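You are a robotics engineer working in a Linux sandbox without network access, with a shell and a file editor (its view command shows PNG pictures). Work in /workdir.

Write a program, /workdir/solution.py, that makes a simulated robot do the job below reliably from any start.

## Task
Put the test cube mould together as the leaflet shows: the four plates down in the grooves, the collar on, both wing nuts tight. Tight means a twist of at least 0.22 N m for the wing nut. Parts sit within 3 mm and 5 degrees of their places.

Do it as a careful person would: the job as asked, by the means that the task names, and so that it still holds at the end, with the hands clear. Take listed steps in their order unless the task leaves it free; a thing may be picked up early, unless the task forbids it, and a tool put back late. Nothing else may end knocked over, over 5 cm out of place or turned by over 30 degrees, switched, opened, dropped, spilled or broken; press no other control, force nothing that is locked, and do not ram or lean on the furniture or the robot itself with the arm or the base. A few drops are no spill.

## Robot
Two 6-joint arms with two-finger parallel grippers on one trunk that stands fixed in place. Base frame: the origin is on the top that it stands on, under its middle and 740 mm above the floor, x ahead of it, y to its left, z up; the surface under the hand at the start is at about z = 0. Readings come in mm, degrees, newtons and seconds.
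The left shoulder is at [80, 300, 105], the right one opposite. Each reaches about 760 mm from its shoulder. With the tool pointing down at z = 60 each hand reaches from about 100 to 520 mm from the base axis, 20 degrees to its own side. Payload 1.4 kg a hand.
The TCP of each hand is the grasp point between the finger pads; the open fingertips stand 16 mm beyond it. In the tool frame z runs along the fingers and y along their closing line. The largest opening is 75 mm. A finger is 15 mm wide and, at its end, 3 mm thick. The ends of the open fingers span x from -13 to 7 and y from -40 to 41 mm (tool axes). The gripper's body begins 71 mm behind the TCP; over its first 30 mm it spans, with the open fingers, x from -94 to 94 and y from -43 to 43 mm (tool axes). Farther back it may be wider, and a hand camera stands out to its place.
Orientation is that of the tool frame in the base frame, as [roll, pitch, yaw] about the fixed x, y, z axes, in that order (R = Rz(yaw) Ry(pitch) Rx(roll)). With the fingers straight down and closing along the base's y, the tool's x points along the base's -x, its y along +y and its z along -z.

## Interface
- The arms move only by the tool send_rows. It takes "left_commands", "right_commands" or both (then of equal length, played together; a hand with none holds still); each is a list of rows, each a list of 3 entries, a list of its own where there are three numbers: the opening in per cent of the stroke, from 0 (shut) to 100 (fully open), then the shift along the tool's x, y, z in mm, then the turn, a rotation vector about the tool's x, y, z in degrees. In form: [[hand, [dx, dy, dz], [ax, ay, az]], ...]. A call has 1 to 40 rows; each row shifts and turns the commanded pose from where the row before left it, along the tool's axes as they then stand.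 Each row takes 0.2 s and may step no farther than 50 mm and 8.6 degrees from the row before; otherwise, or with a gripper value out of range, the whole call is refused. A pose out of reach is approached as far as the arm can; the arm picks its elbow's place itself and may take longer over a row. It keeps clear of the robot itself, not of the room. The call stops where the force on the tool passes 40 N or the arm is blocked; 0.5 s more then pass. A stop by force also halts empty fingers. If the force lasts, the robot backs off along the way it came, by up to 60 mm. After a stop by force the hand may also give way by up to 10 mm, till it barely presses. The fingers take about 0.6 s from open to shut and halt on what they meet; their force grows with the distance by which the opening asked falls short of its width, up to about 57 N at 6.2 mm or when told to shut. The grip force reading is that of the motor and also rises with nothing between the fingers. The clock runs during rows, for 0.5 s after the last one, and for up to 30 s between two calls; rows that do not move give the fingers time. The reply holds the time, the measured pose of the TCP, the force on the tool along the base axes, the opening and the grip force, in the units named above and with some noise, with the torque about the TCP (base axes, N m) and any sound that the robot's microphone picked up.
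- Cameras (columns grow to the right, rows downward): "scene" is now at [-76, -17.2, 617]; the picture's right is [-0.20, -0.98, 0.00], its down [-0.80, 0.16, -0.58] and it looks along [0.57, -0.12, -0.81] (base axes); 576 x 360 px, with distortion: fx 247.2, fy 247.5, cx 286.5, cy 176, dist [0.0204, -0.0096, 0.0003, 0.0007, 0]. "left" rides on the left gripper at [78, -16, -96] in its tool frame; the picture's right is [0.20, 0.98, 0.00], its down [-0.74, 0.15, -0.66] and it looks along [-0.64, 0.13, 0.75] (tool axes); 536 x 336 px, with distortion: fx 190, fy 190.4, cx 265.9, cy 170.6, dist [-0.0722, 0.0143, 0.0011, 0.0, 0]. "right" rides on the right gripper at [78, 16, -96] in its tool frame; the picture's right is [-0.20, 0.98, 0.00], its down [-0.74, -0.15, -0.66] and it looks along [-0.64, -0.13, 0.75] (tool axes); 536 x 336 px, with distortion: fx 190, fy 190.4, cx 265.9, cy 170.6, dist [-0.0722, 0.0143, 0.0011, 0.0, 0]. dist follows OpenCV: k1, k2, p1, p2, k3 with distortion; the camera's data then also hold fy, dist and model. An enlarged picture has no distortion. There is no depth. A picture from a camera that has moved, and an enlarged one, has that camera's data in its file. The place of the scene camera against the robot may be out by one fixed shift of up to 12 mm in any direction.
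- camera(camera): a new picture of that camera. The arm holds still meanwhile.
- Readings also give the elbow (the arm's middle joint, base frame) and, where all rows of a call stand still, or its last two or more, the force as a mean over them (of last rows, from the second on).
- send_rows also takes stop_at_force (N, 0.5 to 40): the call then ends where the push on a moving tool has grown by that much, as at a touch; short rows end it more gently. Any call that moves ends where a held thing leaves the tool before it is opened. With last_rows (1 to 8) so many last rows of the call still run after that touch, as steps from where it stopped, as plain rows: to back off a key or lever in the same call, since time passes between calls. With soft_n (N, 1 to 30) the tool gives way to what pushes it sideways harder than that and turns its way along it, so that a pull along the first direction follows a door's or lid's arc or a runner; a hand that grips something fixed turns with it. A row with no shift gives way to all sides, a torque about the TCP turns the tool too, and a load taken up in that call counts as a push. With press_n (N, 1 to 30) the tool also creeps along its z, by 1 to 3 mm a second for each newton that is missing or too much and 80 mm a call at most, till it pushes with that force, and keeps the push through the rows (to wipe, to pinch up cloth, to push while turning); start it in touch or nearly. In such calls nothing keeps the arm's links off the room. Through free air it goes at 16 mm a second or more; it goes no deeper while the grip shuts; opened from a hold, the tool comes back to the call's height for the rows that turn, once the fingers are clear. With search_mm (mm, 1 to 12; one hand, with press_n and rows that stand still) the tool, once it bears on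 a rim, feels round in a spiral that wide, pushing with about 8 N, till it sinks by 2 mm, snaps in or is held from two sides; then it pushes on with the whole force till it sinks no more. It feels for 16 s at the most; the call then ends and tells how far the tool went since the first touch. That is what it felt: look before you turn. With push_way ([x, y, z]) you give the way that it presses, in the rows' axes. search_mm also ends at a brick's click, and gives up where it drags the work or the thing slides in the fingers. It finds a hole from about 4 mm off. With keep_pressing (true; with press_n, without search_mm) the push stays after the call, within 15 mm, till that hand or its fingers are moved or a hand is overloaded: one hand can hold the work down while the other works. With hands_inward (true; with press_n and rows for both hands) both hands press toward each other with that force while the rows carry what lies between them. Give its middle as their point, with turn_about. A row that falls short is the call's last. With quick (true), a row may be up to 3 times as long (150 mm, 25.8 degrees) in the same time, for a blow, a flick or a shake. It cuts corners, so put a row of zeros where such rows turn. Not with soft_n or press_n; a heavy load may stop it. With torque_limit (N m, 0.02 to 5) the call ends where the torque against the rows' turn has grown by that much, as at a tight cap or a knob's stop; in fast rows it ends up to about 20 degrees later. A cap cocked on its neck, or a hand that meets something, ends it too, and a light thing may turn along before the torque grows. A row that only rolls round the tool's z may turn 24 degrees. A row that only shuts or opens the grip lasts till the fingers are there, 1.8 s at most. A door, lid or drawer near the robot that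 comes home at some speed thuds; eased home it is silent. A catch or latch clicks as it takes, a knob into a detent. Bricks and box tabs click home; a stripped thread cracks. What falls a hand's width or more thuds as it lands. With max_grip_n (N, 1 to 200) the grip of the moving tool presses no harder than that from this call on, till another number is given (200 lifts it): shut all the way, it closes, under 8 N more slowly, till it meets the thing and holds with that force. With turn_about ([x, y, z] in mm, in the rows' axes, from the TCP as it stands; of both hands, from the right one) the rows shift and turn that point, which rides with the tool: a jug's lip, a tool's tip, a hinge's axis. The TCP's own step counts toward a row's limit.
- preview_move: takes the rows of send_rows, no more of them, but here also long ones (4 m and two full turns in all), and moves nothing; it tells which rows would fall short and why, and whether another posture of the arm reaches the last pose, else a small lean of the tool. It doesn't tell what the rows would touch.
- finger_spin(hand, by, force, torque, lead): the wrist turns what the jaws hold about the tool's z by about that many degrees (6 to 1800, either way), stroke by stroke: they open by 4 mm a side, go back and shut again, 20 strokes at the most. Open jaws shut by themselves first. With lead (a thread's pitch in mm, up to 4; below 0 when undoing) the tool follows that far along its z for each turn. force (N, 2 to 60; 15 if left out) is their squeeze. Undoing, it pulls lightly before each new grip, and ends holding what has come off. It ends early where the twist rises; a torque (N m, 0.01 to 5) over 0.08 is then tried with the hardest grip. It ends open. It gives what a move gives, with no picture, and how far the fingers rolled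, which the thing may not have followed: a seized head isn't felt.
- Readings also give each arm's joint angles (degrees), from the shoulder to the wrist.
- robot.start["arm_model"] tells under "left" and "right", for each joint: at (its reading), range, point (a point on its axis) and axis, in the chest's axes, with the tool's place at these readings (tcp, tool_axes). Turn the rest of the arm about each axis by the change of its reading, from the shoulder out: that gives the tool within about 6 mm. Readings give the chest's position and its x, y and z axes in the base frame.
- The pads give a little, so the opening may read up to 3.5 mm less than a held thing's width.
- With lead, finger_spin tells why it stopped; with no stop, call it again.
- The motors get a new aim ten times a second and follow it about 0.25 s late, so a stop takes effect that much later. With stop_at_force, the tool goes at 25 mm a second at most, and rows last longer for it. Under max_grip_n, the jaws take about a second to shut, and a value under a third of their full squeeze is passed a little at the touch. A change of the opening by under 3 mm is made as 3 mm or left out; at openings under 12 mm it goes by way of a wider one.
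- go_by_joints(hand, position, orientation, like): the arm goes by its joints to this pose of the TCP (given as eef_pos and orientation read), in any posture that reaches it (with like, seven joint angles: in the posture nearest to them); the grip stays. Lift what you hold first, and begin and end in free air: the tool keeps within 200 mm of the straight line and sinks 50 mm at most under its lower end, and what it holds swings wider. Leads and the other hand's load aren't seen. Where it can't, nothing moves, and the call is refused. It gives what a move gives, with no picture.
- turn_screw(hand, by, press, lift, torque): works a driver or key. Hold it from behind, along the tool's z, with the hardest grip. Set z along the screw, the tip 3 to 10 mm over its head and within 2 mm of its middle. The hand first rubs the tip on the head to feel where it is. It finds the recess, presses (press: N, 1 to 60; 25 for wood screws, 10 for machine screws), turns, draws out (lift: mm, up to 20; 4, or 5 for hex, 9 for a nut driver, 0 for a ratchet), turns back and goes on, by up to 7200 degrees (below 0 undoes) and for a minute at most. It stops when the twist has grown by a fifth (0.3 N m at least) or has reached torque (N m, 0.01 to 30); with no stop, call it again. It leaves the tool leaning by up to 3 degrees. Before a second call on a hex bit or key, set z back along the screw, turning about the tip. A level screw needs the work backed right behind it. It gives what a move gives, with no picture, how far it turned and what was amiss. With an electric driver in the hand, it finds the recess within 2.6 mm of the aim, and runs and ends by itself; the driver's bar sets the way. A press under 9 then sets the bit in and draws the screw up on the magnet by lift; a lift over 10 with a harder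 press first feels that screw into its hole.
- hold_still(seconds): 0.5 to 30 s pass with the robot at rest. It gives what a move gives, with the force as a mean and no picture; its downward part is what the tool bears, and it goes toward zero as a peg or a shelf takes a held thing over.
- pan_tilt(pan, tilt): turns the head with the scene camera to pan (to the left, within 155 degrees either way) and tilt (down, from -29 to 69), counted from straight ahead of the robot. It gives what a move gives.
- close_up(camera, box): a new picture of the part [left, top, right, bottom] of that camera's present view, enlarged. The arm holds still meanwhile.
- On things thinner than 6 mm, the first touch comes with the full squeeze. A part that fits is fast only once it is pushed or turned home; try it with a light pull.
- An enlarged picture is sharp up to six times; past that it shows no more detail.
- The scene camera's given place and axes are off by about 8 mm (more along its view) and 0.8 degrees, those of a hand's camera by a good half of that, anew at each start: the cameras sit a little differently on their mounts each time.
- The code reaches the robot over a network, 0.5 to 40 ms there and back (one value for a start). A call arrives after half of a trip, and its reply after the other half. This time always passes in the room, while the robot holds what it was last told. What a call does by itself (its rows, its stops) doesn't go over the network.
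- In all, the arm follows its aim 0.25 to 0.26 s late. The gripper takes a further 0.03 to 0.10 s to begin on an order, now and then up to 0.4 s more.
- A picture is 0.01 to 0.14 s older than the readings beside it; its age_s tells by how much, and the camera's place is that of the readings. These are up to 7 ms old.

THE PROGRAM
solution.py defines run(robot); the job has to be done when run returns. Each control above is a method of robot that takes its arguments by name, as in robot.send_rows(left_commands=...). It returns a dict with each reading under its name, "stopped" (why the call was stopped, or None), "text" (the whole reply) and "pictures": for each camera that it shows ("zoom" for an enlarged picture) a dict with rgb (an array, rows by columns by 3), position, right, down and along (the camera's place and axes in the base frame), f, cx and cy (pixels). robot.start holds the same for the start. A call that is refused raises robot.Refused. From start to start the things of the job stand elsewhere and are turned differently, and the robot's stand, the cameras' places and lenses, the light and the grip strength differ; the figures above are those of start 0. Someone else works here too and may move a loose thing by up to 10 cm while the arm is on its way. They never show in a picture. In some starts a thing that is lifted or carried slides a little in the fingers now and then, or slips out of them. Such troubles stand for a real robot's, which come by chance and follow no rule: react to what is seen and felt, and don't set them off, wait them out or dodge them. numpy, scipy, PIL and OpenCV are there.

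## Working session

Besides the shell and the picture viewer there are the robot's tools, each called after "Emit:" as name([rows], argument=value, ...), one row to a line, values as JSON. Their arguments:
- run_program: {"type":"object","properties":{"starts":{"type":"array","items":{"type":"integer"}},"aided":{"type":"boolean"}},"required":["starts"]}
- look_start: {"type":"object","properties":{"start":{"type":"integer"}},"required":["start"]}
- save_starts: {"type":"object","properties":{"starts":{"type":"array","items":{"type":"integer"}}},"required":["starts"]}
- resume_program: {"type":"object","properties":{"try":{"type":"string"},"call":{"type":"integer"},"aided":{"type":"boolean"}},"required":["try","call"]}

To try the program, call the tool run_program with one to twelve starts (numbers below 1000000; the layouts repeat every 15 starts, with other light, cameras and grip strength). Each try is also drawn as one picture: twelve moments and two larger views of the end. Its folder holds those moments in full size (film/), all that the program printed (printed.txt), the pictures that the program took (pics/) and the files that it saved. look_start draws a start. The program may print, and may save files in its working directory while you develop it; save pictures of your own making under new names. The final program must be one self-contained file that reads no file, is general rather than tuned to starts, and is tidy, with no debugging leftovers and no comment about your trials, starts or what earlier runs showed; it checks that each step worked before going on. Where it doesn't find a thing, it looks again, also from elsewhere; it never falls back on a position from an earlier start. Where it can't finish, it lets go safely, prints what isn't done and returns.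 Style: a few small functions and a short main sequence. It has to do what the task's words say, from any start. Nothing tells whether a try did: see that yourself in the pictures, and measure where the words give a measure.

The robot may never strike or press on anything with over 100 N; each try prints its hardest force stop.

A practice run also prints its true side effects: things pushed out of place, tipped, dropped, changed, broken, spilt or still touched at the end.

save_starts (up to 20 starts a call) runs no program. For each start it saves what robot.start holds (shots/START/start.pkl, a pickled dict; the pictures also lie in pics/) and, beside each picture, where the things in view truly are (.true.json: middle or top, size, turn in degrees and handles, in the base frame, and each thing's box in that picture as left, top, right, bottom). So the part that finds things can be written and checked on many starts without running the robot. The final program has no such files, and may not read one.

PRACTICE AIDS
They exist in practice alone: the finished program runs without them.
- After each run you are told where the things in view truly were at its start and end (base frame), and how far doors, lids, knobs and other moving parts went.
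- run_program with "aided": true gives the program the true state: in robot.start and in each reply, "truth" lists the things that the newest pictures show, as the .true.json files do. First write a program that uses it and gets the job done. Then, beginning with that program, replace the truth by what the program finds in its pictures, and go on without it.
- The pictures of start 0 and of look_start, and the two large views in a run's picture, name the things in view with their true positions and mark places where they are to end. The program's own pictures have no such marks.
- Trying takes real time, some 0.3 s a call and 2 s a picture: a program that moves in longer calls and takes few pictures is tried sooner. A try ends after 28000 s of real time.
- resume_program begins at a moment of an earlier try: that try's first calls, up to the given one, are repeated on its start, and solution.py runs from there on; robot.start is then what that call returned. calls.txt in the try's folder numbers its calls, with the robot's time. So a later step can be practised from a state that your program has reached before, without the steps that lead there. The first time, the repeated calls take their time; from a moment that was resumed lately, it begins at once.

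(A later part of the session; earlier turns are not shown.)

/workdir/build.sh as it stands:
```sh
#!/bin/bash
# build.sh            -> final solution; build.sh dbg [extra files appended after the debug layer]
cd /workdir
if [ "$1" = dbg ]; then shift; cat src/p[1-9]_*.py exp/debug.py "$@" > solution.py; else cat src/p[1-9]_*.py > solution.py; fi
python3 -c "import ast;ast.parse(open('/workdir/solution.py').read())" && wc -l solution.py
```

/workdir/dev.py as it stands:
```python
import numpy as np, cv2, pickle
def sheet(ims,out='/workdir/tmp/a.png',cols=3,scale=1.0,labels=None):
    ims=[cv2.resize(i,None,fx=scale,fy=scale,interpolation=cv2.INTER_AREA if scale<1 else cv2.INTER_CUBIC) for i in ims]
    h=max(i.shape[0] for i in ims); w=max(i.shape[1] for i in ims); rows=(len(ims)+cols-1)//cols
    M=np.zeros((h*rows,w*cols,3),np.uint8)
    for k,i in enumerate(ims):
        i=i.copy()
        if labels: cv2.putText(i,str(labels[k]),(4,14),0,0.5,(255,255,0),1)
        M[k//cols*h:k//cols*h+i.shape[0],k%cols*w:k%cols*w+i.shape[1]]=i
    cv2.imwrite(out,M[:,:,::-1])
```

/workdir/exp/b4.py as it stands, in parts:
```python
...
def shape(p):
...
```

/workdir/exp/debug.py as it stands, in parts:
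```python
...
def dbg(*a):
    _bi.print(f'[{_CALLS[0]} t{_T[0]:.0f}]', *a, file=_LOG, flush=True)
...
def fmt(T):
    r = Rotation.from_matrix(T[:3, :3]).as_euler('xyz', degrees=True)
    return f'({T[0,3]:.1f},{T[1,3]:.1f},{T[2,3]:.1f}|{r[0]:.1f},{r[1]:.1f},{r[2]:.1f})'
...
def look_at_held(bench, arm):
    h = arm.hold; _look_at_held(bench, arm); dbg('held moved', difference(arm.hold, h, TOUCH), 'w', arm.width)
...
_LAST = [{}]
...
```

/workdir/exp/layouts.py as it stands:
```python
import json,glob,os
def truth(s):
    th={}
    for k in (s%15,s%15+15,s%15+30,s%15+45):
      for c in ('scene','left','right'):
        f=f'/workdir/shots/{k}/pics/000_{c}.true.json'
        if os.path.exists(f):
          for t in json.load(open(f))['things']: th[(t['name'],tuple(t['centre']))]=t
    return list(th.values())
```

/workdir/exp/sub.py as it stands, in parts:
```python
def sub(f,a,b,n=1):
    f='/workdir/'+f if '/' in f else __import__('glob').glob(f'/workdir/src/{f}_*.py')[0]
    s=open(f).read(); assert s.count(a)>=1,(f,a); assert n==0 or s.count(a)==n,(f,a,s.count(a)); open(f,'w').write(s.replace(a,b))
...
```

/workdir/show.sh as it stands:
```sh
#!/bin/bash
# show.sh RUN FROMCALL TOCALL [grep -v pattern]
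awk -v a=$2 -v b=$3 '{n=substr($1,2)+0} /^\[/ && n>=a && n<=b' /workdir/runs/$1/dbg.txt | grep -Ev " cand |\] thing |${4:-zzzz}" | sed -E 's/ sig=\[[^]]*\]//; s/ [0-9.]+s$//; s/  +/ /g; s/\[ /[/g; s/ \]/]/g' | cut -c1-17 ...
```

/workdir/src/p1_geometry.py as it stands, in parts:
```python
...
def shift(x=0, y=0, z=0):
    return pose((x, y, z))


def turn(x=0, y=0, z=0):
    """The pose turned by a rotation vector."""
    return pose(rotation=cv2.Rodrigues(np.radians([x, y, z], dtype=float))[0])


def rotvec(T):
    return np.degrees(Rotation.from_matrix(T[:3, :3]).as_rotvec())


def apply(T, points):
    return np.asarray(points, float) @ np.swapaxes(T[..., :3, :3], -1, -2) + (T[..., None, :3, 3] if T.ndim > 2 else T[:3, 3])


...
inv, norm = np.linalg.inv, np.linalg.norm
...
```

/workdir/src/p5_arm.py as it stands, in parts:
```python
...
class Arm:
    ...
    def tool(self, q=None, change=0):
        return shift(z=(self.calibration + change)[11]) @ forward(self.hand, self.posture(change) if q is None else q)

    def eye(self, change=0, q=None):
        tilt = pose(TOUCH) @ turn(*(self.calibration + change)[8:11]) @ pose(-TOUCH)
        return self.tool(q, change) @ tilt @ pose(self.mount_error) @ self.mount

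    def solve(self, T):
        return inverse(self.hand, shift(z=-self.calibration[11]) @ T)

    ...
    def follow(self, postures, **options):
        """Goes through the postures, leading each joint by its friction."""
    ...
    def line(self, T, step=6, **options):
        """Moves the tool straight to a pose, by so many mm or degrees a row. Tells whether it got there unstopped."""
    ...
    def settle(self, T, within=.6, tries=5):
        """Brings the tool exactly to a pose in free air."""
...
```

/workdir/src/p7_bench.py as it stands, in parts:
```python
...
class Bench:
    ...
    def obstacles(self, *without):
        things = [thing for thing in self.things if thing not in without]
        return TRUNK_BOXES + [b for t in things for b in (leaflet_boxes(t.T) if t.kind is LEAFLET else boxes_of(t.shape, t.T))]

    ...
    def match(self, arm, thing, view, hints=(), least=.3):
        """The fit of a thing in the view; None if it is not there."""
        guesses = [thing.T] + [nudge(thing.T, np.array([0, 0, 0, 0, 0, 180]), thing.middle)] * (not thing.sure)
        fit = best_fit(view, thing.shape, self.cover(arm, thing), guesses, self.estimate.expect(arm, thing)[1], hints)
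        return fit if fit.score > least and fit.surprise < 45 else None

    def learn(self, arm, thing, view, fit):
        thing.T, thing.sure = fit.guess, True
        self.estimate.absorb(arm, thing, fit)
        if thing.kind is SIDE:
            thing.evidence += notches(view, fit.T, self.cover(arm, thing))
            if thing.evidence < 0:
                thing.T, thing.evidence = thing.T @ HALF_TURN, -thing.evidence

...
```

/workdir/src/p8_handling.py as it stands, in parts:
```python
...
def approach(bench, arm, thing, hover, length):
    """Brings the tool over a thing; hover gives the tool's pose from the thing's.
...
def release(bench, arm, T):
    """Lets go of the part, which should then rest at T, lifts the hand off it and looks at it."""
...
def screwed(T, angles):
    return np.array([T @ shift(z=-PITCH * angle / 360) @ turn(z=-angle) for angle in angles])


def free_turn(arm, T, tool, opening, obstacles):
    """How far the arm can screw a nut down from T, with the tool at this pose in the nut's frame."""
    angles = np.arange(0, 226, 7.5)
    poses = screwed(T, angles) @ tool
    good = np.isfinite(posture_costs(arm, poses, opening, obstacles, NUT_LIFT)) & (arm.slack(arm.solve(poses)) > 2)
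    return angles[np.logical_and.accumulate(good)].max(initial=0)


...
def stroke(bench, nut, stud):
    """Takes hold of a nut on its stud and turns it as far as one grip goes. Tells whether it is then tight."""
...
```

View /workdir/start0/pics/000_scene.png

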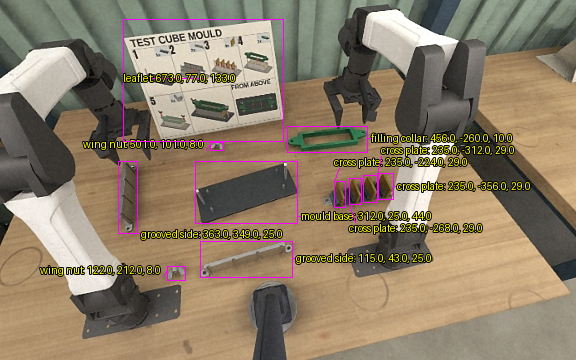

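```bash
cd /workdir && ls runs/015_start4 runs/015_start4/states && cat exp/sub.py exp/load.py && ./show.sh 015_start4 540 640 'zzzz' | cut -c1-220 | head -90
```

```text
runs/015_start4:
calls.txt
dbg.txt
film
film.png
fits
obs.pkl
pics
printed.txt
solution.py
states

runs/015_start4/states:
0032_side2.pkl
0060_side1.pkl
0060_side2.pkl
0088_plate4.pkl
0088_side1.pkl
0157_plate4.pkl
0225_plate4.pkl
0290_plate4.pkl
0353_plate3.pkl
0353_plate4.pkl
0392_plate2.pkl
0392_plate3.pkl
0424_plate1.pkl
0424_plate2.pkl
0445_plate1.pkl
0509_plate1.pkl
0539_collar1.pkl
0539_plate1.pkl
0571_collar1.pkl
0571_nut2.pkl
0636_nut2.pkl
0704_nut2.pkl
0808_nut2.pkl
0852_nut2.pkl
def sub(f,a,b,n=1):
    f='/workdir/'+f if '/' in f else __import__('glob').glob(f'/workdir/src/{f}_*.py')[0]
    s=open(f).read(); assert s.count(a)>=1,(f,a); assert n==0 or s.count(a)==n,(f,a,s.count(a)); open(f,'w').write(s.replace(a,b))
def cut(f,a,b,new):
    "replace from a up to (not including) b"
    f='/workdir/'+f if '/' in f else __import__('glob').glob(f'/workdir/src/{f}_*.py')[0]
    s=open(f).read(); i=s.index(a); j=s.index(b,i+1) if b else len(s); open(f,'w').write(s[:i]+new+s[j:])
from dev import *
import glob,time,sys,os
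for f in sorted(glob.glob('/workdir/src/p[1-9]_*.py'))+['/workdir/exp/layouts.py']: exec(open(f).read())
np.set_printoptions(precision=2,suppress=True,linewidth=200)
def fmt(T):
    r = Rotation.from_matrix(T[:3, :3]).as_euler('xyz', degrees=True)
    return f'({T[0,3]:.1f},{T[1,3]:.1f},{T[2,3]:.1f}|{r[0]:.1f},{r[1]:.1f},{r[2]:.1f})'
def loadfit(run,n):
    d=pickle.load(open(f'/workdir/runs/{run}/fits/{n:03d}.pkl','rb'))
    mk=lambda L:[(Shape(s,spacing=99),T) for s,T in L]
    d['views']=[View(dict(v,rgb=cv2.imdecode(v['rgb'],1)),v['T'],mk(v['own'])) for v in d['views']]
    d['others']=mk(d['others']); name=d['shape'][2]; d['name']=name
    d['shape']=next((k.shape for k in KINDS if k.name==name),None) or Shape(*d['shape'][:2])
    return d
def draw(view, shape, T, others=[], im=None, colour=(255, 0, 255)):
    if im is None: im = cv2.resize(view.rgb, None, fx=2, fy=2, interpolation=cv2.INTER_CUBIC)
    for u, v in view.project(apply(T, shape.points[seen_edges(view, shape, T, others)])) * 2 + .5:
        cv2.circle(im, (int(u * 8), int(v * 8)), 6, colour, -1, cv2.LINE_AA, 3)
    return im
[540 t1249] grip right 75 -> 74.8 force 0.0
[542 t1260] swing right n=2 to [10.5 28. 75.3 76.5 89.9 -97.] miss [0. 0.9 -1.2 0.5 0.1 0.2]
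[543 t1260] fit#158 collar sc=0.86 su=14 (439.9,-205.8,-4.8|0.6,0.6,107.7) d=[-2.1 -4.4 -4.5 -0.8 0.6 0.1]
[544 t1263] swing right n=1 to [21. 28.4 86.1 65.3 90. -86.5] miss [0. 0.2 -0.4 0.2 0.3 0.]
[545 t1263] fit#159 collar sc=0.90 su=10 (441.1,-200.5,-2.7|-0.0,0.1,107.6) d=[-0.6 1.3 -2.3 -0.1 0.1 0.1]
[546 t1265] line right {'stop_at_force': 25} miss [1.3 1.4 2.5 -0.1 -0.3 -0.1] F=[0.3 0.1 2.2] w=75.0 
[547 t1266] line right miss [-0.5 -0.3 -0.7 -0.1 0.2 -0.1] F=[1.1 0.1 1.5] w=75.0 
[547 t1266] settle right (441.2,-200.4,40.5|-179.8,-0.0,-72.5) miss [-0.5 -0.3 -0.7 -0.1 0.2 -0.1]
[548 t1268] line right {'stop_at_force': 22} miss [0.2 0.1 0.4 -0.1 0.2 -0.1] F=[-0.2 -0.1 1.5] w=75.0 
[548 t1268] settle right (441.2,-200.4,19.5|-179.8,-0.0,-72.5) miss [0.2 0.1 0.4 -0.1 0.2 -0.1]
[549 t1269] grip right 0 -> 67.6 force 57.8
[550 t1272] line right miss [-1.4 1.2 -2.4 0.5 0.5 -0.] F=[1.3 1.1 -5.] w=67.6 
[551 t1272] fit#160 collar sc=0.86 su=3 (439.1,-201.5,26.9|0.3,-0.9,107.4) d=[0.3 -0.6 -1. 0.4 0.2 -0.1]
[551 t1272] fit#161 collar sc=0.86 su=0 (439.1,-201.5,26.8|0.2,-0.9,107.4) d=[0.3 -0.6 -1. 0.4 0.2 -0.1]
[551 t1272] held moved [0.6 -0.1 1. -0.1 -0.4 0.1] w 67.6
[552 t1278] swing right n=1 to [61.9 14.4 80.9 85.3 90. -33.1] miss [-0.3 -0.9 1.2 -0.9 0.1 -0.4]
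[553 t1278] fit#162 mould sc=0.80 su=8 (212.9,17.4,0.4|-0.5,0.0,-85.1) d=[-0.8 -2.5 0.7 0.1 0.1 0.]
[554 t1282] swing right n=2 to [67.6 28.5 72.8 79.2 89.9 -27.4] miss [0. -0.2 0.6 -0.3 -0.4 0.1]
[555 t1282] fit#163 mould sc=0.78 su=11 (211.3,21.5,-0.9|-0.6,0.2,-85.0) d=[-2.4 1.5 -0.7 0.2 0.3 0.1]
[556 t1282] fit#164 collar sc=0.87 su=1 (213.0,17.7,87.3|0.8,0.3,94.7) d=[-0.1 0. -0.1 -0.1 0.1 -0.3]
[556 t1282] fit#165 collar sc=0.87 su=0 (213.0,17.7,87.3|0.9,0.3,94.7) d=[-0.1 0. -0.1 -0.1 0.2 -0.3]
[556 t1282] held moved [-0. 0.1 0.1 -0.2 0.1 0.3] w 67.6
[557 t1284] line right {'stop_at_force': 25} miss [1.1 -0.7 -0.1 -0. 0. 0.1] F=[0.1 -0.7 -2.6] w=67.6 
[558 t1285] line right miss [1.4 2.5 2.5 0.5 -0.4 0.1] F=[0.4 0.1 -1.7] w=67.6 
[559 t1286] line right miss [-1.3 -0.7 -2.9 -0.1 0.1 -0.] F=[2.2 3.6 -1.3] w=67.6 
[560 t1287] line right miss [0.1 -1.2 1.1 -0.2 0.2 -0.3] F=[-1.9 -3.2 -4.8] w=67.6 
[560 t1287] settle right (214.4,22.1,97.8|179.8,-0.3,-84.6) miss [0.1 -1.2 1.1 -0.2 0.2 -0.3]
[561 t1290] line right miss [-1.1 1.1 1.8 0.1 0. -0.] F=[-0.8 -1.1 -1.7] w=67.6 
[567 t1313] WORK collar to 6 True n=6 z=[-0.2 -1.2 -2.2 -2.8 -3.3 -5. -7.5] first=[1.2 0.9 -0.2 0. -0.1 -0.] last=[0.3 0.7 -7.5 0.1 0.6 0.6]
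[568 t1314] line right {'stop_at_force': 25} miss [0. 0.6 2.6 0.2 -0.3 -0.1] F=[2.4 4.5 1.8] w=67.6 
[568 t1314] WORK collar to 14 True n=0 z=[-15.9] first=[0.8 0.6 -15.9 -0.3 -0.2 0.5] last=[0.8 0.6 -15.9 -0.3 -0.2 0.5]
[569 t1315] grip right 75 -> 75.0 force 0.0
[570 t1318] line right miss [-0.1 -1.4 2. -0.4 0.2 0.1] F=[-1.2 -1.3 -2.4] w=75.0 
[571 t1318] fit#166 collar sc=0.86 su=1 (213.1,19.9,57.5|0.3,0.1,95.4) d=[-1.2 -0. -0.3 -0. -0.1 0.4]
[571 t1318] HOME collar
[571 t1318] plan nut at [412.5 45. 7.8] relays=False: cost 1.7 right grasp 3 -> 12
[571 t1318] plan nut at [351.6 201.6 7.2] relays=False: cost 2.6 left grasp 15 -> 6
[572 t1320] grip right 57 -> 57.0 force 0.1
[574 t1330] swing right n=2 to [54.1 47.5 47. 78. 129.1 77.3] miss [0.3 -0.4 0.3 -0. 0.3 -0.4]
[575 t1330] fit#167 nut sc=0.76 su=3 (423.5,37.8,5.2|90.1,-0.5,-116.2) d=[0.4 -1.9 -2.7 -0.2 -0.3 -0.1]
[576 t1333] swing right n=2 to [54.2 46.1 61.1 65. 129.4 77.3] miss [0.1 0.2 -0.1 0.2 -0. -0.1]
[577 t1333] fit#168 nut sc=0.66 su=1 (423.0,39.8,8.2|90.1,-0.1,-116.0) d=[-0.2 0.4 0.9 0.1 -0.1 0.1]
[578 t1335] line right {'stop_at_force': 25} miss [0.4 0.5 1.5 -0.1 0.1 -0.] F=[1.4 4.1 1.4] w=57.0 
[579 t1336] line right miss [-0.1 0.3 -0.8 -0.1 0.1 0.] F=[3.5 6.1 -0.1] w=57.0 
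[579 t1336] settle right (402.0,49.9,35.6|-179.7,40.1,154.1) miss [-0.1 0.3 -0.8 -0.1 0.1 0.]
[580 t1338] line right {'stop_at_force': 22} miss [0.1 -0.1 -0.8 0.3 -0.1 -0.] F=[0.6 0.9 2.1] w=57.0 
[580 t1338] settle right (402.0,49.9,17.6|-179.7,40.1,154.1) miss [0.1 -0.1 -0.8 0.3 -0.1 -0.]
[581 t1339] grip right 0 -> 37.6 force 57.7
[582 t1341] line right miss [0.3 0.9 0.7 0.3 -0.3 0.] F=[-0.9 -1.9 -3.] w=37.6 
[583 t1341] fit#169 nut sc=0.58 su=10 (422.8,40.4,35.7|89.6,0.2,-115.5) d=[-0.8 0.5 -2. 0.2 0.5 0.4]
[583 t1341] fit#170 nut sc=0.60 su=2 (421.0,41.7,36.0|89.1,0.2,-115.6) d=[-2.5 1.7 -1.6 0.4 0.9 0.4]
[583 t1341] held moved [1.9 0.1 0.9 -0.3 0.5 -0.4] w 37.6
[585 t1354] swing right n=2 to [92.8 34.4 69.6 73.1 138.9 -93.4] miss [0.1 -0.8 1.1 -0.6 -0.2 0.3]
[586 t1354] fit#171 mould sc=0.79 su=13 (212.4,22.2,2.7|-0.5,0.6,-84.5) d=[-1.3 1.9 2.9 0.7 0.1 0.5]
[587 t1356] swing right n=1 to [92.8 35.5 79.2 62.3 138.8 -93.5] miss [0.1 -0.2 0.2 -0. -0. 0.6]
[588 t1356] fit#172 mould sc=0.79 su=5 (213.1,20.0,-0.5|-0.4,0.1,-84.8) d=[-0.9 0.1 -0.3 0.1 -0.1 0.2]
[589 t1356] fit#173 nut sc=0.59 su=1 (203.3,137.2,102.2|2.2,-0.4,94.9) d=[-0.3 0. 0.6 -0. 1.8 0.2]
[589 t1356] fit#174 nut sc=0.58 su=2 (203.0,136.6,105.0|1.6,-0.6,95.5) d=[-0.7 -0.6 3.4 0.2 1.3 0.8]
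[589 t1356] held moved [0.4 -0. -0.5 0.2 -1.8 -0.] w 37.6
[590 t1358] line right {'stop_at_force': 25} miss [-0.1 0.3 0.3 0.1 0.2 0.3] F=[0.2 0.1 1.6] w=37.6 
[590 t1358] settle right (193.1,138.4,111.1|-179.5,-50.7,4.5) miss [-0.1 0.3 0.3 0.1 0.2 0.3]
[591 t1360] line right miss [0.9 0.5 2.3 -0.2 -0.7 0.5] F=[-0.3 1.2 2.2] w=37.6 
[597 t1388] WORK nut to 1.5 False n=6 z=[0.4 0.1 0.2 0.2 0.2 0.2 0.2] first=[0.3 -1.2 0.4 -0.7 0.3 0.5] last=[0.6 -0.8 0.2 -0.7 0.5 -0.1]
[598 t1389] line right miss [0.3 0.3 -0.9 -0.1 0.4 -0.1] F=[0.5 1.6 -2.1] w=37.6 
[599 t1389] fit#175 mould sc=0.79 su=8 (213.6,19.2,0.6|-0.4,0.1,-84.9) d=[-0.3 -0.6 0.8 0.1 -0.1 0.1]
[600 t1389] fit#176 nut sc=0.61 su=0 (203.8,138.3,93.6|0.9,-0.3,94.8) d=[-0. -0. 0.2 0.6 0.1 -0.3]
[600 t1389] fit#177 nut sc=0.61 su=2 (203.4,137.9,95.7|1.0,-0.6,96.0) d=[-0.4 -0.5 2.3 0.9 0.2 1.]
[600 t1389] held moved [0.2 0. -0.2 0.2 -0. 0.6] w 37.6
[601 t1391] line right miss [0.6 0.4 0.4 -0.3 -0.4 0.3] F=[-0.2 3.8 2.5] w=37.6 
[602 t1392] line right miss [0.1 0.5 1.3 -0.1 -0.3 0.4] F=[1. 7.4 -2.4] w=37.6 
[603 t1393] line right miss [0.2 0.4 0.3 -0.3 -0. 0.3] F=[1.8 -6.3 -2.2] w=37.6 
[604 t1394] line right miss [0.4 0. -0.2 -0.4 -0.1 0.1] F=[1.9 -4.1 1.4] w=37.6 
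[604 t1394] settle right (193.1,138.5,110.8|179.6,-50.7,5.5) miss [0.4 0. -0.2 -0.4 -0.1 0.1]
[605 t1396] line right miss [1.2 0.2 3.8 -0. -1.1 0.1] F=[0.7 -5.5 3.1] w=37.6 
[611 t1423] WORK nut to 1.5 False n=6 z=[1.8 2.3 2.3 2.3 2.2 2.1 2.1] first=[0.1 -1.5 1.8 -1.1 0.1 0.1] last=[0.5 -0.7 2.1 -0.3 0.1 -0.7]
[612 t1424] line right miss [-0.3 0.2 -2.4 0.2 0.5 -0.3] F=[1.5 6.2 -2.] w=37.6 
[613 t1424] fit#178 mould sc=0.79 su=9 (213.5,18.9,0.1|-0.5,-0.0,-84.9) d=[-0.4 -0.8 0.3 0. 0. 0.]
[614 t1424] fit#179 nut sc=0.61 su=1 (203.0,137.8,92.0|1.1,-0.1,95.7) d=[-0.3 -0.4 -0.1 0. 0.2 0.9]
[614 t1424] fit#180 nut sc=0.60 su=1 (202.8,137.6,92.7|1.0,0.4,95.5) d=[-0.4 -0.5 0.6 -0.5 0.1 0.8]
[614 t1424] held moved [-0.3 0.4 -0.1 0.7 -0.1 -0.6] w 37.6
[615 t1427] line right miss [-0.4 -0.3 1.1 0.2 0.1 -0.3] F=[1.5 -6.3 0.2] w=37.6 
[616 t1428] line right miss [0.6 -0.4 1.5 0.1 -0.3 -0.3] F=[-1.1 1.5 2.] w=37.6 
[617 t1429] line right miss [0.4 -0.4 1.3 0.1 -0.5 -0.2] F=[-0.5 0.7 3.2] w=37.6 
[618 t1430] line right miss [-0.2 -0.2 0.9 0.1 -0.5 -0.2] F=[0.2 -6.9 0.7] w=37.6 
[618 t1430] settle right (193.3,139.0,111.0|179.5,-50.9,4.6) miss [-0.2 -0.2 0.9 0.1 -0.5 -0.2]
[619 t1432] line right miss [0.7 -0.6 4.6 0.1 -1.1 -0.1] F=[-1.2 -0.5 6.3] w=37.6 
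[625 t1459] WORK nut to 1.5 False n=6 z=[2.6 2.9 2.8 2.8 2.9 2.9 2.5] first=[-0.7 -1. 2.6 -1.1 0. -0.1] last=[0.3 -0.2 2.5 -0.1 0.6 -0.1]
[626 t1460] line right miss [-0.3 -0.2 -2.1 -0. 0.4 -0.2] F=[-0.3 7.9 -1.] w=37.6 
[627 t1460] fit#181 mould sc=0.79 su=3 (213.4,19.6,-0.2|-0.6,0.1,-84.9) d=[-0.4 -0.2 0. 0.1 0.1 -0.]
[627 t1460] TROUBLE the nut does not go in
```

```bash
cd /workdir && cat > exp/xn1.py <<'EOF'
RESUME = '/workdir/runs/015_start4/states/0571_nut2.pkl'
class Done(Exception): pass
def truth_nuts(arm):
    r = arm.robot.close_up(camera=arm.hand, box=[0, 0, 536, 336])
    return [t for t in r.get('truth', []) if 'nut' in str(t.get('name', t))]
def ft(arm): return f"F={np.array(_LAST[0][arm.hand + '_ft_force'])} T={_LAST[0][arm.hand + '_ft_torque']} w={arm.width}"
def seen_offset(bench, arm, place):
    mould = bench.mould
    view = bench.view(arm, apply(mould.T, mould.shape.points), 10)
    fit = bench.match(arm, mould, view)
    bench.learn(arm, mould, view, fit)
    return inv(fit.T @ place) @ view.T @ inv(arm.eye()) @ arm.tool() @ arm.hold
def insert(bench, arm, fitting, place):
    mould = bench.mould
    approach(bench, arm, mould, lambda T: T @ place @ shift(z=17) @ inv(arm.hold), 40)
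    look_at_held(bench, arm)
    seat = mould.T @ place
    def now():
        Q = inv(seat) @ arm.tool() @ arm.hold
        return np.r_[Q[:3, 3] - (0, 0, 3), rotvec(Q)]
    def P(x, y, z, yaw=0): return seat @ shift(x, y, 3 + z) @ turn(z=yaw) @ inv(arm.hold)
    arm.settle(P(0, 0, 4), .7, 4)
    Q = seen_offset(bench, arm, place); seat = mould.T @ place
    dbg('X hover seen', fmt(Q), 'now', now(), truth_nuts(arm))
    arm.settle(P(0, 0, 4), .5, 3)
    for z in (2, 0, -1.5, -3):
        arm.line(P(0, 0, z), 1); dbg('X down', z, now(), ft(arm))
    dbg('X truth', truth_nuts(arm))
    free = free_turn(arm, seat, inv(arm.hold), arm.grasp.opening, bench.obstacles())
    dbg('X free', free)
    for yaw in np.arange(15, min(free, 150) + 1, 15):
        arm.follow(arm.solve(np.array([P(0, 0, -3 - yaw / 360, -yaw + d) for d in (10, 5, 0)]))); dbg('X turn', yaw, now(), ft(arm), truth_nuts(arm))
    z = now()[2]
    for dz in (0, 1.5, 3):
        arm.line(P(0, 0, z + dz, -yaw), 1); dbg('X pull', dz, now(), ft(arm))
    dbg('X truth', truth_nuts(arm))
    arm.line(P(0, 0, z - 1, -yaw), 1)
    thing = arm.held
    release(bench, arm, seat @ shift(z=3 + z) @ turn(z=-yaw))
    dbg('X released', fmt(inv(mould.T) @ thing.T), truth_nuts(arm))
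    stud = place[0, 3]
    global TURNING_GRASPS
    all_grasps = TURNING_GRASPS
    for n in range(24):
        TURNING_GRASPS = all_grasps[:12] if n % 2 == 0 else all_grasps[12:]
        r = stroke(bench, thing, stud)
        dbg('X stroke', n, r, fmt(inv(mould.T) @ thing.T), truth_nuts(arm))
        if r: break
    raise Done()
def screw(arm, T, angle, step, limit):
    start = arm.tool(); tr = []
    for a in np.arange(15, angle + 1, 15):
        arm.follow(arm.solve(screwed(T, [a - 10, a - 5, a]) @ inv(T) @ start))
        turned = (-rotvec(inv(T) @ arm.tool() @ inv(start) @ T)[2] + 45) % 360 - 45
        tr.append((a - turned, arm.twist * 10, arm.width))
        if a - turned > 5: break
    dbg('X screw', arm.hand, angle, 'lag/twist*10/w', np.array(tr).T, ft(arm))
    return turned, a - turned > 5
EOF
./build.sh dbg exp/xn1.py; head -c 1500 shots/4/pics/000_right.true.json 2>/dev/null || ls shots/4 shots/4/pics
```

```text
1704 solution.py
{"time_s": 0.0, "things": [{"name": "mould base", "centre": [214.0, 20.0, 44.0], "size": [276.0, 112.0, 87.0], "yaw": -86.0, "tilt": 0, "foot_top_z": [0.0, 87.0]}, {"name": "grooved side", "centre": [365.0, 277.0, 25.0], "size": [225.0, 19.0, 50.0], "yaw": -1.0, "tilt": 0, "foot_top_z": [0.0, 50.0]}, {"name": "grooved side", "centre": [216.0, 352.0, 25.0], "size": [225.0, 19.0, 50.0], "yaw": -93.0, "tilt": 0, "foot_top_z": [0.0, 50.0]}, {"name": "cross plate", "centre": [235.0, -224.0, 29.0], "size": [6.0, 55.0, 50.0], "yaw": -90.0, "tilt": 0, "foot_top_z": [4.0, 54.0]}, {"name": "cross plate", "centre": [235.0, -268.0, 29.0], "size": [6.0, 55.0, 50.0], "yaw": -90.0, "tilt": 0, "foot_top_z": [4.0, 54.0]}, {"name": "cross plate", "centre": [235.0, -312.0, 29.0], "size": [6.0, 55.0, 50.0], "yaw": -90.0, "tilt": 0, "foot_top_z": [4.0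, 54.0]}, {"name": "cross plate", "centre": [235.0, -356.0, 29.0], "size": [6.0, 55.0, 50.0], "yaw": -90.0, "tilt": 0, "foot_top_z": [4.0, 54.0]}, {"name": "filling collar", "centre": [439.0, -203.0, 10.0], "size": [266.0, 68.0, 20.0], "yaw": -73.0, "tilt": 0, "foot_top_z": [0.0, 20.0], "box": [251, 51, 470, 165]}, {"name": "wing nut", "centre": [413.0, 43.0, 8.0], "size": [39.0, 16.0, 24.0], "yaw": -116.0, "tilt": 90, "foot_top_z": [0.0, 16.0]}, {"name": "wing nut", "centre": [353.0, 200.0, 8.0], "size": [39.0, 16.0, 24.0], "yaw": 118.0, "tilt": 90, "foot_top_z": [0.0, 16.0]}, {"name": "leaflet", "centre": [664.0, 71.0, 133.0], "size": [420.0, 193.0
```

Emit:
resume_program(try="015_start4", call=571, aided=true)

```text
start 4: the program ran to its end; ended at 1374 s after 33 calls; force stops 0; side effects: mould nut0 is still touched; picture: runs/019_start4/film.png
truly, at the start (base frame, mm): mould base middle [214.0, 20.0, 44.0], turned -86.0 degrees; grooved side middle [365.0, 277.0, 25.0], turned -1.0 degrees; grooved side middle [216.0, 352.0, 25.0], turned -93.0 degrees; cross plate middle [235.0, -224.0, 29.0], turned -90.0 degrees; cross plate middle [235.0, -268.0, 29.0], turned -90.0 degrees; cross plate middle [235.0, -312.0, 29.0], turned -90.0 degrees; cross plate middle [235.0, -356.0, 29.0], turned -90.0 degrees; filling collar middle [439.0, -203.0, 10.0], turned -73.0 degrees; wing nut middle [413.0, 43.0, 8.0], turned -116.0 degrees; wing nut middle [353.0, 200.0, 8.0], turned 118.0 degrees; leaflet middle [664.0, 71.0, 133.0], turned -92.0 degrees
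truly, at the end (base frame, mm): mould base middle [215.0, 19.0, 44.0], turned -86.0 degrees; grooved side middle [244.0, 22.0, 33.0], turned -86.0 degrees; grooved side middle [185.0, 17.0, 33.0], turned 94.0 degrees; cross plate middle [213.0, 48.0, 33.0], turned -85.0 degrees; cross plate middle [221.0, -64.0, 33.0], turned -85.0 degrees; cross plate middle [208.0, 103.0, 33.0], turned -85.0 degrees; cross plate middle [217.0, -8.0, 33.0], turned -85.0 degrees; filling collar middle [215.0, 20.0, 68.0], turned -85.0 degrees; wing nut middle [206.0, 139.0, 98.0], turned 101.0 degrees; wing nut middle [353.0, 200.0, 8.0], turned 118.0 degrees
UnboundLocalError: cannot access local variable 'yaw' where it is not associated with a value
```

```bash
cd /workdir && cut -c1-330 runs/019_start4/dbg.txt | tail -40
```

```text
[600 t1368] X down 2 [ 0.7 -0.2  4.5  0.1  0.2 -0.1] F=[ 0.4 -3.   0.2] T=[-0.05, -0.07, 0.04] w=37.6
[601 t1370]   line right  miss [ 0.5  0.7  1.6  0.2 -0.1 -0. ] F=[0.4 1.  2.3] w=37.4 
[601 t1370] X down 0 [ 0.7 -0.5  1.7 -0.1 -0.2 -0. ] F=[0.4 1.  2.3] T=[-0.19, -0.03, -0.25] w=37.4
[602 t1372]   line right  miss [ 0.3  0.7  2.8  0.2 -0.1 -0. ] F=[-1.1  3.1  3.2] w=37.4 
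[602 t1372] X down -1.5 [ 0.7 -0.3  1.4 -0.1 -0.2 -0. ] F=[-1.1  3.1  3.2] T=[-0.21, 0.03, -0.26] w=37.4
[603 t1374]   line right  miss [ 0.2  0.9  4.   0.2 -0.4 -0. ] F=[-0.8  2.   4. ] w=37.4 
[603 t1374] X down -3 [ 0.9 -0.3  1.  -0.4 -0.2 -0. ] F=[-0.8  2.   4. ] T=[-0.06, 0.05, -0.08] w=37.4
[604 t1374] X truth [{'name': 'wing nut', 'centre': [206.0, 139.0, 98.0], 'size': [39.0, 16.0, 24.0], 'yaw': 101.0, 'tilt': 0, 'foot_top_z': [85.0, 110.0]}, {'name': 'wing nut', 'centre': [353.0, 200.0, 8.0], 'size': [39.0, 16.0, 24.0], 'yaw': 118.0, 'tilt': 90, 'foot_top_z': [0.0, 16.0]}]
[604 t1374] X free 7.5
[604 t1374] Traceback (most recent call last):
  File "solution.py", line 1641, in run
    try: _resume(_Robot(robot), RESUME) if 'RESUME' in globals() else _run(_Robot(robot))
         ~~~~~~~^^^^^^^^^^^^^^^^^^^^^^^
  File "solution.py", line 1635, in _resume
    fit_all(bench, fitting, left if fitting.kind.name == name else list(fitting.seats))
    ~~~~~~~^^^^^^^^^^^^^^^^^^^^^^^^^^^^^^^^^^^^^^^^^^^^^^^^^^^^^^^^^^^^^^^^^^^^^^^^^^^^
  File "solution.py", line 1482, in fit_all
    advance(bench, fitting, seats)
    ~~~~~~~^^^^^^^^^^^^^^^^^^^^^^^
  File "solution.py", line 1625, in advance
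    n = len(seats); _advance(bench, fitting, seats)
                    ~~~~~~~~^^^^^^^^^^^^^^^^^^^^^^^
  File "solution.py", line 1471, in advance
    bring(bench, fitting, seats)
    ~~~~~^^^^^^^^^^^^^^^^^^^^^^^
  File "solution.py", line 1444, in bring
    insert(bench, arm, fitting, places[target])
    ~~~~~~^^^^^^^^^^^^^^^^^^^^^^^^^^^^^^^^^^^^^
  File "solution.py", line 1681, in insert
    arm.line(P(0, 0, z + dz, -yaw), 1); dbg('X pull', dz, now(), ft(arm))
                              ^^^
UnboundLocalError: cannot access local variable 'yaw' where it is not associated with a value

[604 t1374] thing base [214.3  19.8  44.2] (213.9,19.7,-0.2|-0.5,-0.0,-84.9)
[604 t1374] thing nut [351.5 201.7   7.1] (341.1,196.1,7.3|90.7,-2.0,118.5)
[604 t1374] thing leaflet [645.3  77.3 132.5] (665.8,76.7,-0.0|-0.0,0.1,-91.9)
[604 t1374] thing rack [ 239.2 -290.9    7.4] (239.2,-290.9,-0.1|0.0,-0.1,-89.2)
[604 t1374] cal left [-0.3  0.3 -0.6  1.   0.3 -1.7  0.4  0.1  0.3  0.1 -0.3  0.9 -0.   0.1  0.2 -0.  -0.   0. ] gap [0.1 1.1 1.  3.6 3.6 3.6]
[604 t1374] cal right [ 1.3  1.2 -1.  -0.3  2.7 -2.5 -0.   0.2 -0.  -0.6  0.4  1.3 -0.3  0.4  0.1 -0.1  0.1  0. ] gap [0.5 0.7 0.8 3.2 5.7 2.9]
[604 t1374] real 71s
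```

```bash
cd /workdir && python3 - <<'EOF'
exec(open('exp/sub.py').read())
sub('exp/xn1.py', "    dbg('X free', free)\n", "    dbg('X free', free); yaw = 0\n")
sub('exp/xn1.py', "    return [t for t in r.get('truth', []) if 'nut' in str(t.get('name', t))]", "    return [(t['centre'], t['yaw'], t['tilt'], t['foot_top_z']) for t in r.get('truth', []) if 'nut' in t['name'] and t['centre'][2] > 30]")
EOF
./build.sh dbg exp/xn1.py
```

```text
1704 solution.py
```

Emit:
resume_program(try="015_start4", call=571, aided=true)

```text
start 4: the program ran to its end; ended at 2120 s after 512 calls; force stops 0; side effects: none; picture: runs/020_start4/film.png
truly, at the start (base frame, mm): mould base middle [214.0, 20.0, 44.0], turned -86.0 degrees; grooved side middle [365.0, 277.0, 25.0], turned -1.0 degrees; grooved side middle [216.0, 352.0, 25.0], turned -93.0 degrees; cross plate middle [235.0, -224.0, 29.0], turned -90.0 degrees; cross plate middle [235.0, -268.0, 29.0], turned -90.0 degrees; cross plate middle [235.0, -312.0, 29.0], turned -90.0 degrees; cross plate middle [235.0, -356.0, 29.0], turned -90.0 degrees; filling collar middle [439.0, -203.0, 10.0], turned -73.0 degrees; wing nut middle [413.0, 43.0, 8.0], turned -116.0 degrees; wing nut middle [353.0, 200.0, 8.0], turned 118.0 degrees; leaflet middle [664.0, 71.0, 133.0], turned -92.0 degrees
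truly, at the end (base frame, mm): mould base middle [214.0, 20.0, 44.0], turned -85.0 degrees; grooved side middle [243.0, 22.0, 33.0], turned -85.0 degrees; grooved side middle [184.0, 17.0, 33.0], turned 95.0 degrees; cross plate middle [212.0, 48.0, 33.0], turned -85.0 degrees; cross plate middle [220.0, -64.0, 33.0], turned -85.0 degrees; cross plate middle [207.0, 103.0, 33.0], turned -85.0 degrees; cross plate middle [216.0, -8.0, 33.0], turned -85.0 degrees; filling collar middle [213.0, 20.0, 71.0], turned -85.0 degrees; wing nut middle [144.0, 232.0, 8.0], turned -15.0 degrees; wing nut middle [204.0, 139.0, 89.0], turned -163.0 degrees
<run_path>.Done
```

```bash
cd /workdir && grep -E "X |TROUBLE|STOPPED|text" runs/020_start4/dbg.txt | cut -c1-260 | head -120
```

```text
[595 t1361] X hover seen (-0.4,-0.1,5.4|-0.1,0.9,0.5) now [-0.7  0.2  3.  -0.1  0.7  0.5] [([206.0, 139.0, 97.0], 96.0, 0, [85.0, 110.0])]
[599 t1366] X down 2 [ 0.6 -0.8  3.5 -0.7 -1.3 -0.5] F=[ 0.1  2.9 -1.3] T=[0.07, -0.01, -0.02] w=37.6
[600 t1368] X down 0 [-0.2 -1.3  3.  -0.7 -1.  -0.5] F=[ 0.8 -0.9 -0.9] T=[0.07, -0.07, 0.0] w=37.6
[601 t1370] X down -1.5 [-0.2 -1.1  2.6 -0.8 -0.7 -0.4] F=[ 2.1 -3.7  1.2] T=[0.1, -0.01, 0.05] w=37.6
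[602 t1372] X down -3 [ 0.2 -1.5  2.2 -1.6 -0.9 -0.4] F=[ 1.4 -3.6  1.9] T=[0.04, -0.03, 0.01] w=37.6
[603 t1372] X truth [([205.0, 138.0, 98.0], 95.0, 2, [85.0, 111.0])]
[603 t1372] X free 7.5
[604 t1373] X pull 0 [-0.  -0.5  3.6 -0.9 -0.8 -0.2] F=[ 1.4  3.3 -3.7] T=[0.1, -0.09, 0.02] w=37.6
[605 t1374] X pull 1.5 [ 0.  -0.3  3.9 -0.8 -0.9 -0.3] F=[ 1.6  2.8 -2.4] T=[0.09, -0.12, 0.0] w=37.6
[606 t1376] X pull 3 [-3.8 -0.6  5.2 -0.2  0.6 -0.4] F=[ 0.3 -1.1 -2.1] T=[0.04, -0.08, -0.01] w=37.6
[607 t1376] X truth [([205.0, 134.0, 100.0], 95.0, 0, [87.0, 112.0])]
[612 t1382] TROUBLE the nut is not where it was
[646 t1448] X hover seen (-1.7,-0.1,6.3|-0.9,0.2,-0.1) now [-1.2  0.   3.9 -0.5  0.3 -0.1] [([203.0, 139.0, 102.0], 4.0, 1, [89.0, 114.0])]
[650 t1453] X down 2 [ 0.4  0.5  2.9  0.1 -0.4  0.1] F=[-0.1  0.8  1.1] T=[0.07, 0.02, 0.01] w=37.6
[651 t1455] X down 0 [ 0.6 -0.9  0.1 -0.2 -0.5 -0. ] F=[-4.4  1.4  0.5] T=[0.15, -0.35, 0.06] w=37.6
[652 t1456] X down -1.5 [ 1.  -0.6  0.8 -0.5 -0.8 -0.1] F=[-0.7  0.3  3.1] T=[0.17, -0.05, 0.05] w=37.6
[653 t1458] X down -3 [ 0.3 -1.2  0.2 -0.7 -0.6 -0.1] F=[-1.2  7.   7.8] T=[0.13, -0.16, -0.01] w=37.6
[654 t1458] X truth [([205.0, 139.0, 97.0], 4.0, 0, [85.0, 110.0])]
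[654 t1458] X free 7.5
[655 t1459] X pull 0 [ 0.4 -0.9  0.9 -0.3 -1.  -0. ] F=[3.9 2.1 1. ] T=[-0.16, 0.07, -0.05] w=37.6
[656 t1460] X pull 1.5 [ 1.4  0.3  1.1  0.1 -1.  -0.2] F=[ 0.5 -1.5 -2.4] T=[-0.08, -0.03, 0.02] w=37.6
[657 t1462] X pull 3 [-2.  -0.3  2.9  0.1  0.1  0.1] F=[2.6 1.8 0.9] T=[-0.08, -0.05, -0.03] w=37.6
[658 t1462] X truth [([203.0, 139.0, 100.0], 5.0, 1, [87.0, 112.0])]
[663 t1467] X released (-119.3,-0.9,87.3|-0.8,-0.1,89.0) [([205.0, 139.0, 97.0], 5.0, 0, [85.0, 109.0])]
[677 t1494] X screw left 90.0 lag/twist*10/w [[ 0.2  0.2  0.6 -0.   0.2 -0.1]
[680 t1498] X stroke 0 False (-120.0,0.0,86.9|0.0,0.0,0.3) [([205.0, 139.0, 97.0], -85.0, 0, [85.0, 109.0])]
[693 t1519] X screw left 90.0 lag/twist*10/w [[ 0.3  0.  -0.2 -0.   0.2 -0. ]
[696 t1522] X stroke 1 False (-120.0,0.0,86.5|0.0,0.0,-89.7) [([205.0, 139.0, 97.0], -175.0, 0, [85.0, 109.0])]
[713 t1548] X screw left 90.0 lag/twist*10/w [[ 0.1  0.7  0.3  0.3  0.5 -0.1]
[716 t1551] X stroke 2 False (-120.0,-0.0,86.1|0.0,0.0,-179.7) [([205.0, 139.0, 97.0], 95.0, 0, [85.0, 109.0])]
[729 t1572] X screw left 90.0 lag/twist*10/w [[ 0.7  0.5  0.1  0.2  0.5  0.5]
[732 t1576] X stroke 3 False (-120.0,0.0,85.7|0.0,0.0,89.8) [([205.0, 139.0, 96.0], 5.0, 0, [84.0, 108.0])]
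[745 t1596] X screw left 90.0 lag/twist*10/w [[ 0.1 -0.1  0.4  0.4  0.4  0.4]
[748 t1600] X stroke 4 False (-120.0,0.0,85.4|0.0,0.0,1.0) [([205.0, 139.0, 96.0], -84.0, 0, [84.0, 108.0])]
[761 t1621] X screw left 90.0 lag/twist*10/w [[ 0.4  0.4  0.4  0.2 -0.   0.1]
[764 t1624] X stroke 5 False (-120.0,0.0,85.2|0.0,0.0,-88.0) [([205.0, 139.0, 96.0], -174.0, 0, [84.0, 108.0])]
[777 t1645] X screw left 90.0 lag/twist*10/w [[ 0.7  0.2  0.7  0.7  0.4  0.6]
[780 t1648] X stroke 6 False (-120.0,0.0,84.7|0.0,0.0,-178.3) [([205.0, 139.0, 95.0], 96.0, 0, [83.0, 107.0])]
[794 t1671] X screw left 90.0 lag/twist*10/w [[ 0.2 -0.1  0.1 -0.2 -0.1  0.1]
[797 t1674] X stroke 7 False (-120.0,0.0,84.4|0.0,0.0,92.4) [([205.0, 139.0, 95.0], 6.0, 0, [83.0, 107.0])]
[814 t1700] X screw left 90.0 lag/twist*10/w [[-0.1  0.3  0.3  0.2  0.6  0.1]
[817 t1703] X stroke 8 False (-120.0,-0.0,83.9|0.0,0.0,1.7) [([205.0, 139.0, 95.0], -84.0, 0, [83.0, 107.0])]
[830 t1725] X screw left 90.0 lag/twist*10/w [[ 0.7  0.6  0.4  0.5  0.5  0.2]
[833 t1728] X stroke 9 False (-120.0,0.0,83.7|0.0,0.0,-87.8) [([205.0, 139.0, 94.0], -174.0, 0, [82.0, 106.0])]
[846 t1749] X screw left 90.0 lag/twist*10/w [[ 0.2  0.5  0.6  0.7  0.7  0.8]
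[849 t1753] X stroke 10 False (-120.0,0.0,83.3|0.0,0.0,-177.3) [([205.0, 139.0, 94.0], 96.0, 0, [82.0, 106.0])]
[862 t1774] X screw left 90.0 lag/twist*10/w [[ 0.8  0.3  0.2  0.2  0.2  0.6]
[865 t1777] X stroke 11 False (-120.0,0.0,83.1|0.0,0.0,93.8) [([204.0, 139.0, 94.0], 7.0, 0, [82.0, 106.0])]
[879 t1801] X screw left 105.0 lag/twist*10/w [[ 0.  -0.  -0.2  0.1  0.5  0.3  0.9]
[882 t1805] X stroke 12 False (-120.0,0.0,83.0|0.0,0.0,-12.0) [([204.0, 139.0, 93.0], -98.0, 0, [81.0, 105.0])]
[908 t1857] X screw left 225.0 lag/twist*10/w [[ 0.8  0.5  0.4  0.5  0.1  0.5 -0.   0.2  0.4  0.3  0.4  0.1  0.2  0.6  0.3]
[911 t1861] X stroke 13 False (-120.0,-0.0,82.3|0.0,0.0,121.3) [([205.0, 139.0, 93.0], 40.0, 0, [81.0, 105.0])]
[928 t1888] X screw left 120.0 lag/twist*10/w [[ 0.8  1.2  1.   0.9  0.3  0.6  0.6  0.8]
[931 t1892] X stroke 14 False (-120.0,0.0,81.8|0.0,0.0,6.4) [([205.0, 139.0, 92.0], -79.0, 0, [80.0, 104.0])]
[943 t1912] X screw left 97.5 lag/twist*10/w [[ 0.8  0.5  0.4  0.4  0.5  0.7]
[946 t1915] X stroke 15 False (-120.0,0.0,81.6|0.0,0.0,-82.8) [([204.0, 139.0, 92.0], -169.0, 0, [80.0, 104.0])]
[959 t1936] X screw left 97.5 lag/twist*10/w [[ 0.7  1.   0.2  0.4  0.7  0.5]
[962 t1939] X stroke 16 False (-120.0,0.0,81.2|0.0,0.0,-172.7) [([204.0, 139.0, 92.0], 102.0, 0, [80.0, 104.0])]
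[979 t1965] X screw left 97.5 lag/twist*10/w [[ 0.9  0.5  0.5  0.6 -0.1  0.6]
[982 t1968] X stroke 17 False (-120.0,-0.0,80.9|0.0,0.0,98.7) [([204.0, 139.0, 91.0], 13.0, 0, [79.0, 103.0])]
[995 t1989] X screw left 97.5 lag/twist*10/w [[ 0.4  0.   0.1  0.1  0.4  0.4]
[998 t1993] X stroke 18 False (-120.0,0.0,80.5|0.0,0.0,8.6) [([204.0, 139.0, 91.0], -77.0, 0, [79.0, 103.0])]
[1012 t2015] X screw left 97.5 lag/twist*10/w [[ 0.8  0.5  0.4  0.3  0.1  0.7]
[1015 t2019] X stroke 19 False (-120.0,0.0,80.3|0.0,0.0,-79.7) [([204.0, 139.0, 91.0], -166.0, 0, [79.0, 103.0])]
[1029 t2041] X screw left 97.5 lag/twist*10/w [[ 0.6  0.7  0.7  0.4  0.4  0.3]
[1032 t2044] X stroke 20 False (-120.0,0.0,79.9|0.0,0.0,-170.2) [([204.0, 139.0, 90.0], 104.0, 0, [78.0, 102.0])]
[1045 t2065] X screw left 97.5 lag/twist*10/w [[ 0.5  0.4  0.5  0.7  0.6  0.5]
[1048 t2069] X stroke 21 False (-120.0,0.0,79.6|0.0,0.0,100.4) [([204.0, 139.0, 90.0], 14.0, 0, [78.0, 102.0])]
[1064 t2093] X screw left 97.5 lag/twist*10/w [[ 0.9  1.2  1.2  1.1  0.8  0.9]
[1067 t2096] X stroke 22 False (-120.0,0.0,79.3|0.0,0.0,11.0) [([204.0, 139.0, 90.0], -74.0, 0, [78.0, 102.0])]
[1080 t2117] X screw left 97.5 lag/twist*10/w [[ 0.9  0.9  0.9  0.8  0.9  1. ]
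[1083 t2120] X stroke 23 False (-120.0,0.0,79.1|0.0,0.0,-77.1) [([204.0, 139.0, 89.0], -163.0, 0, [77.0, 101.0])]
```

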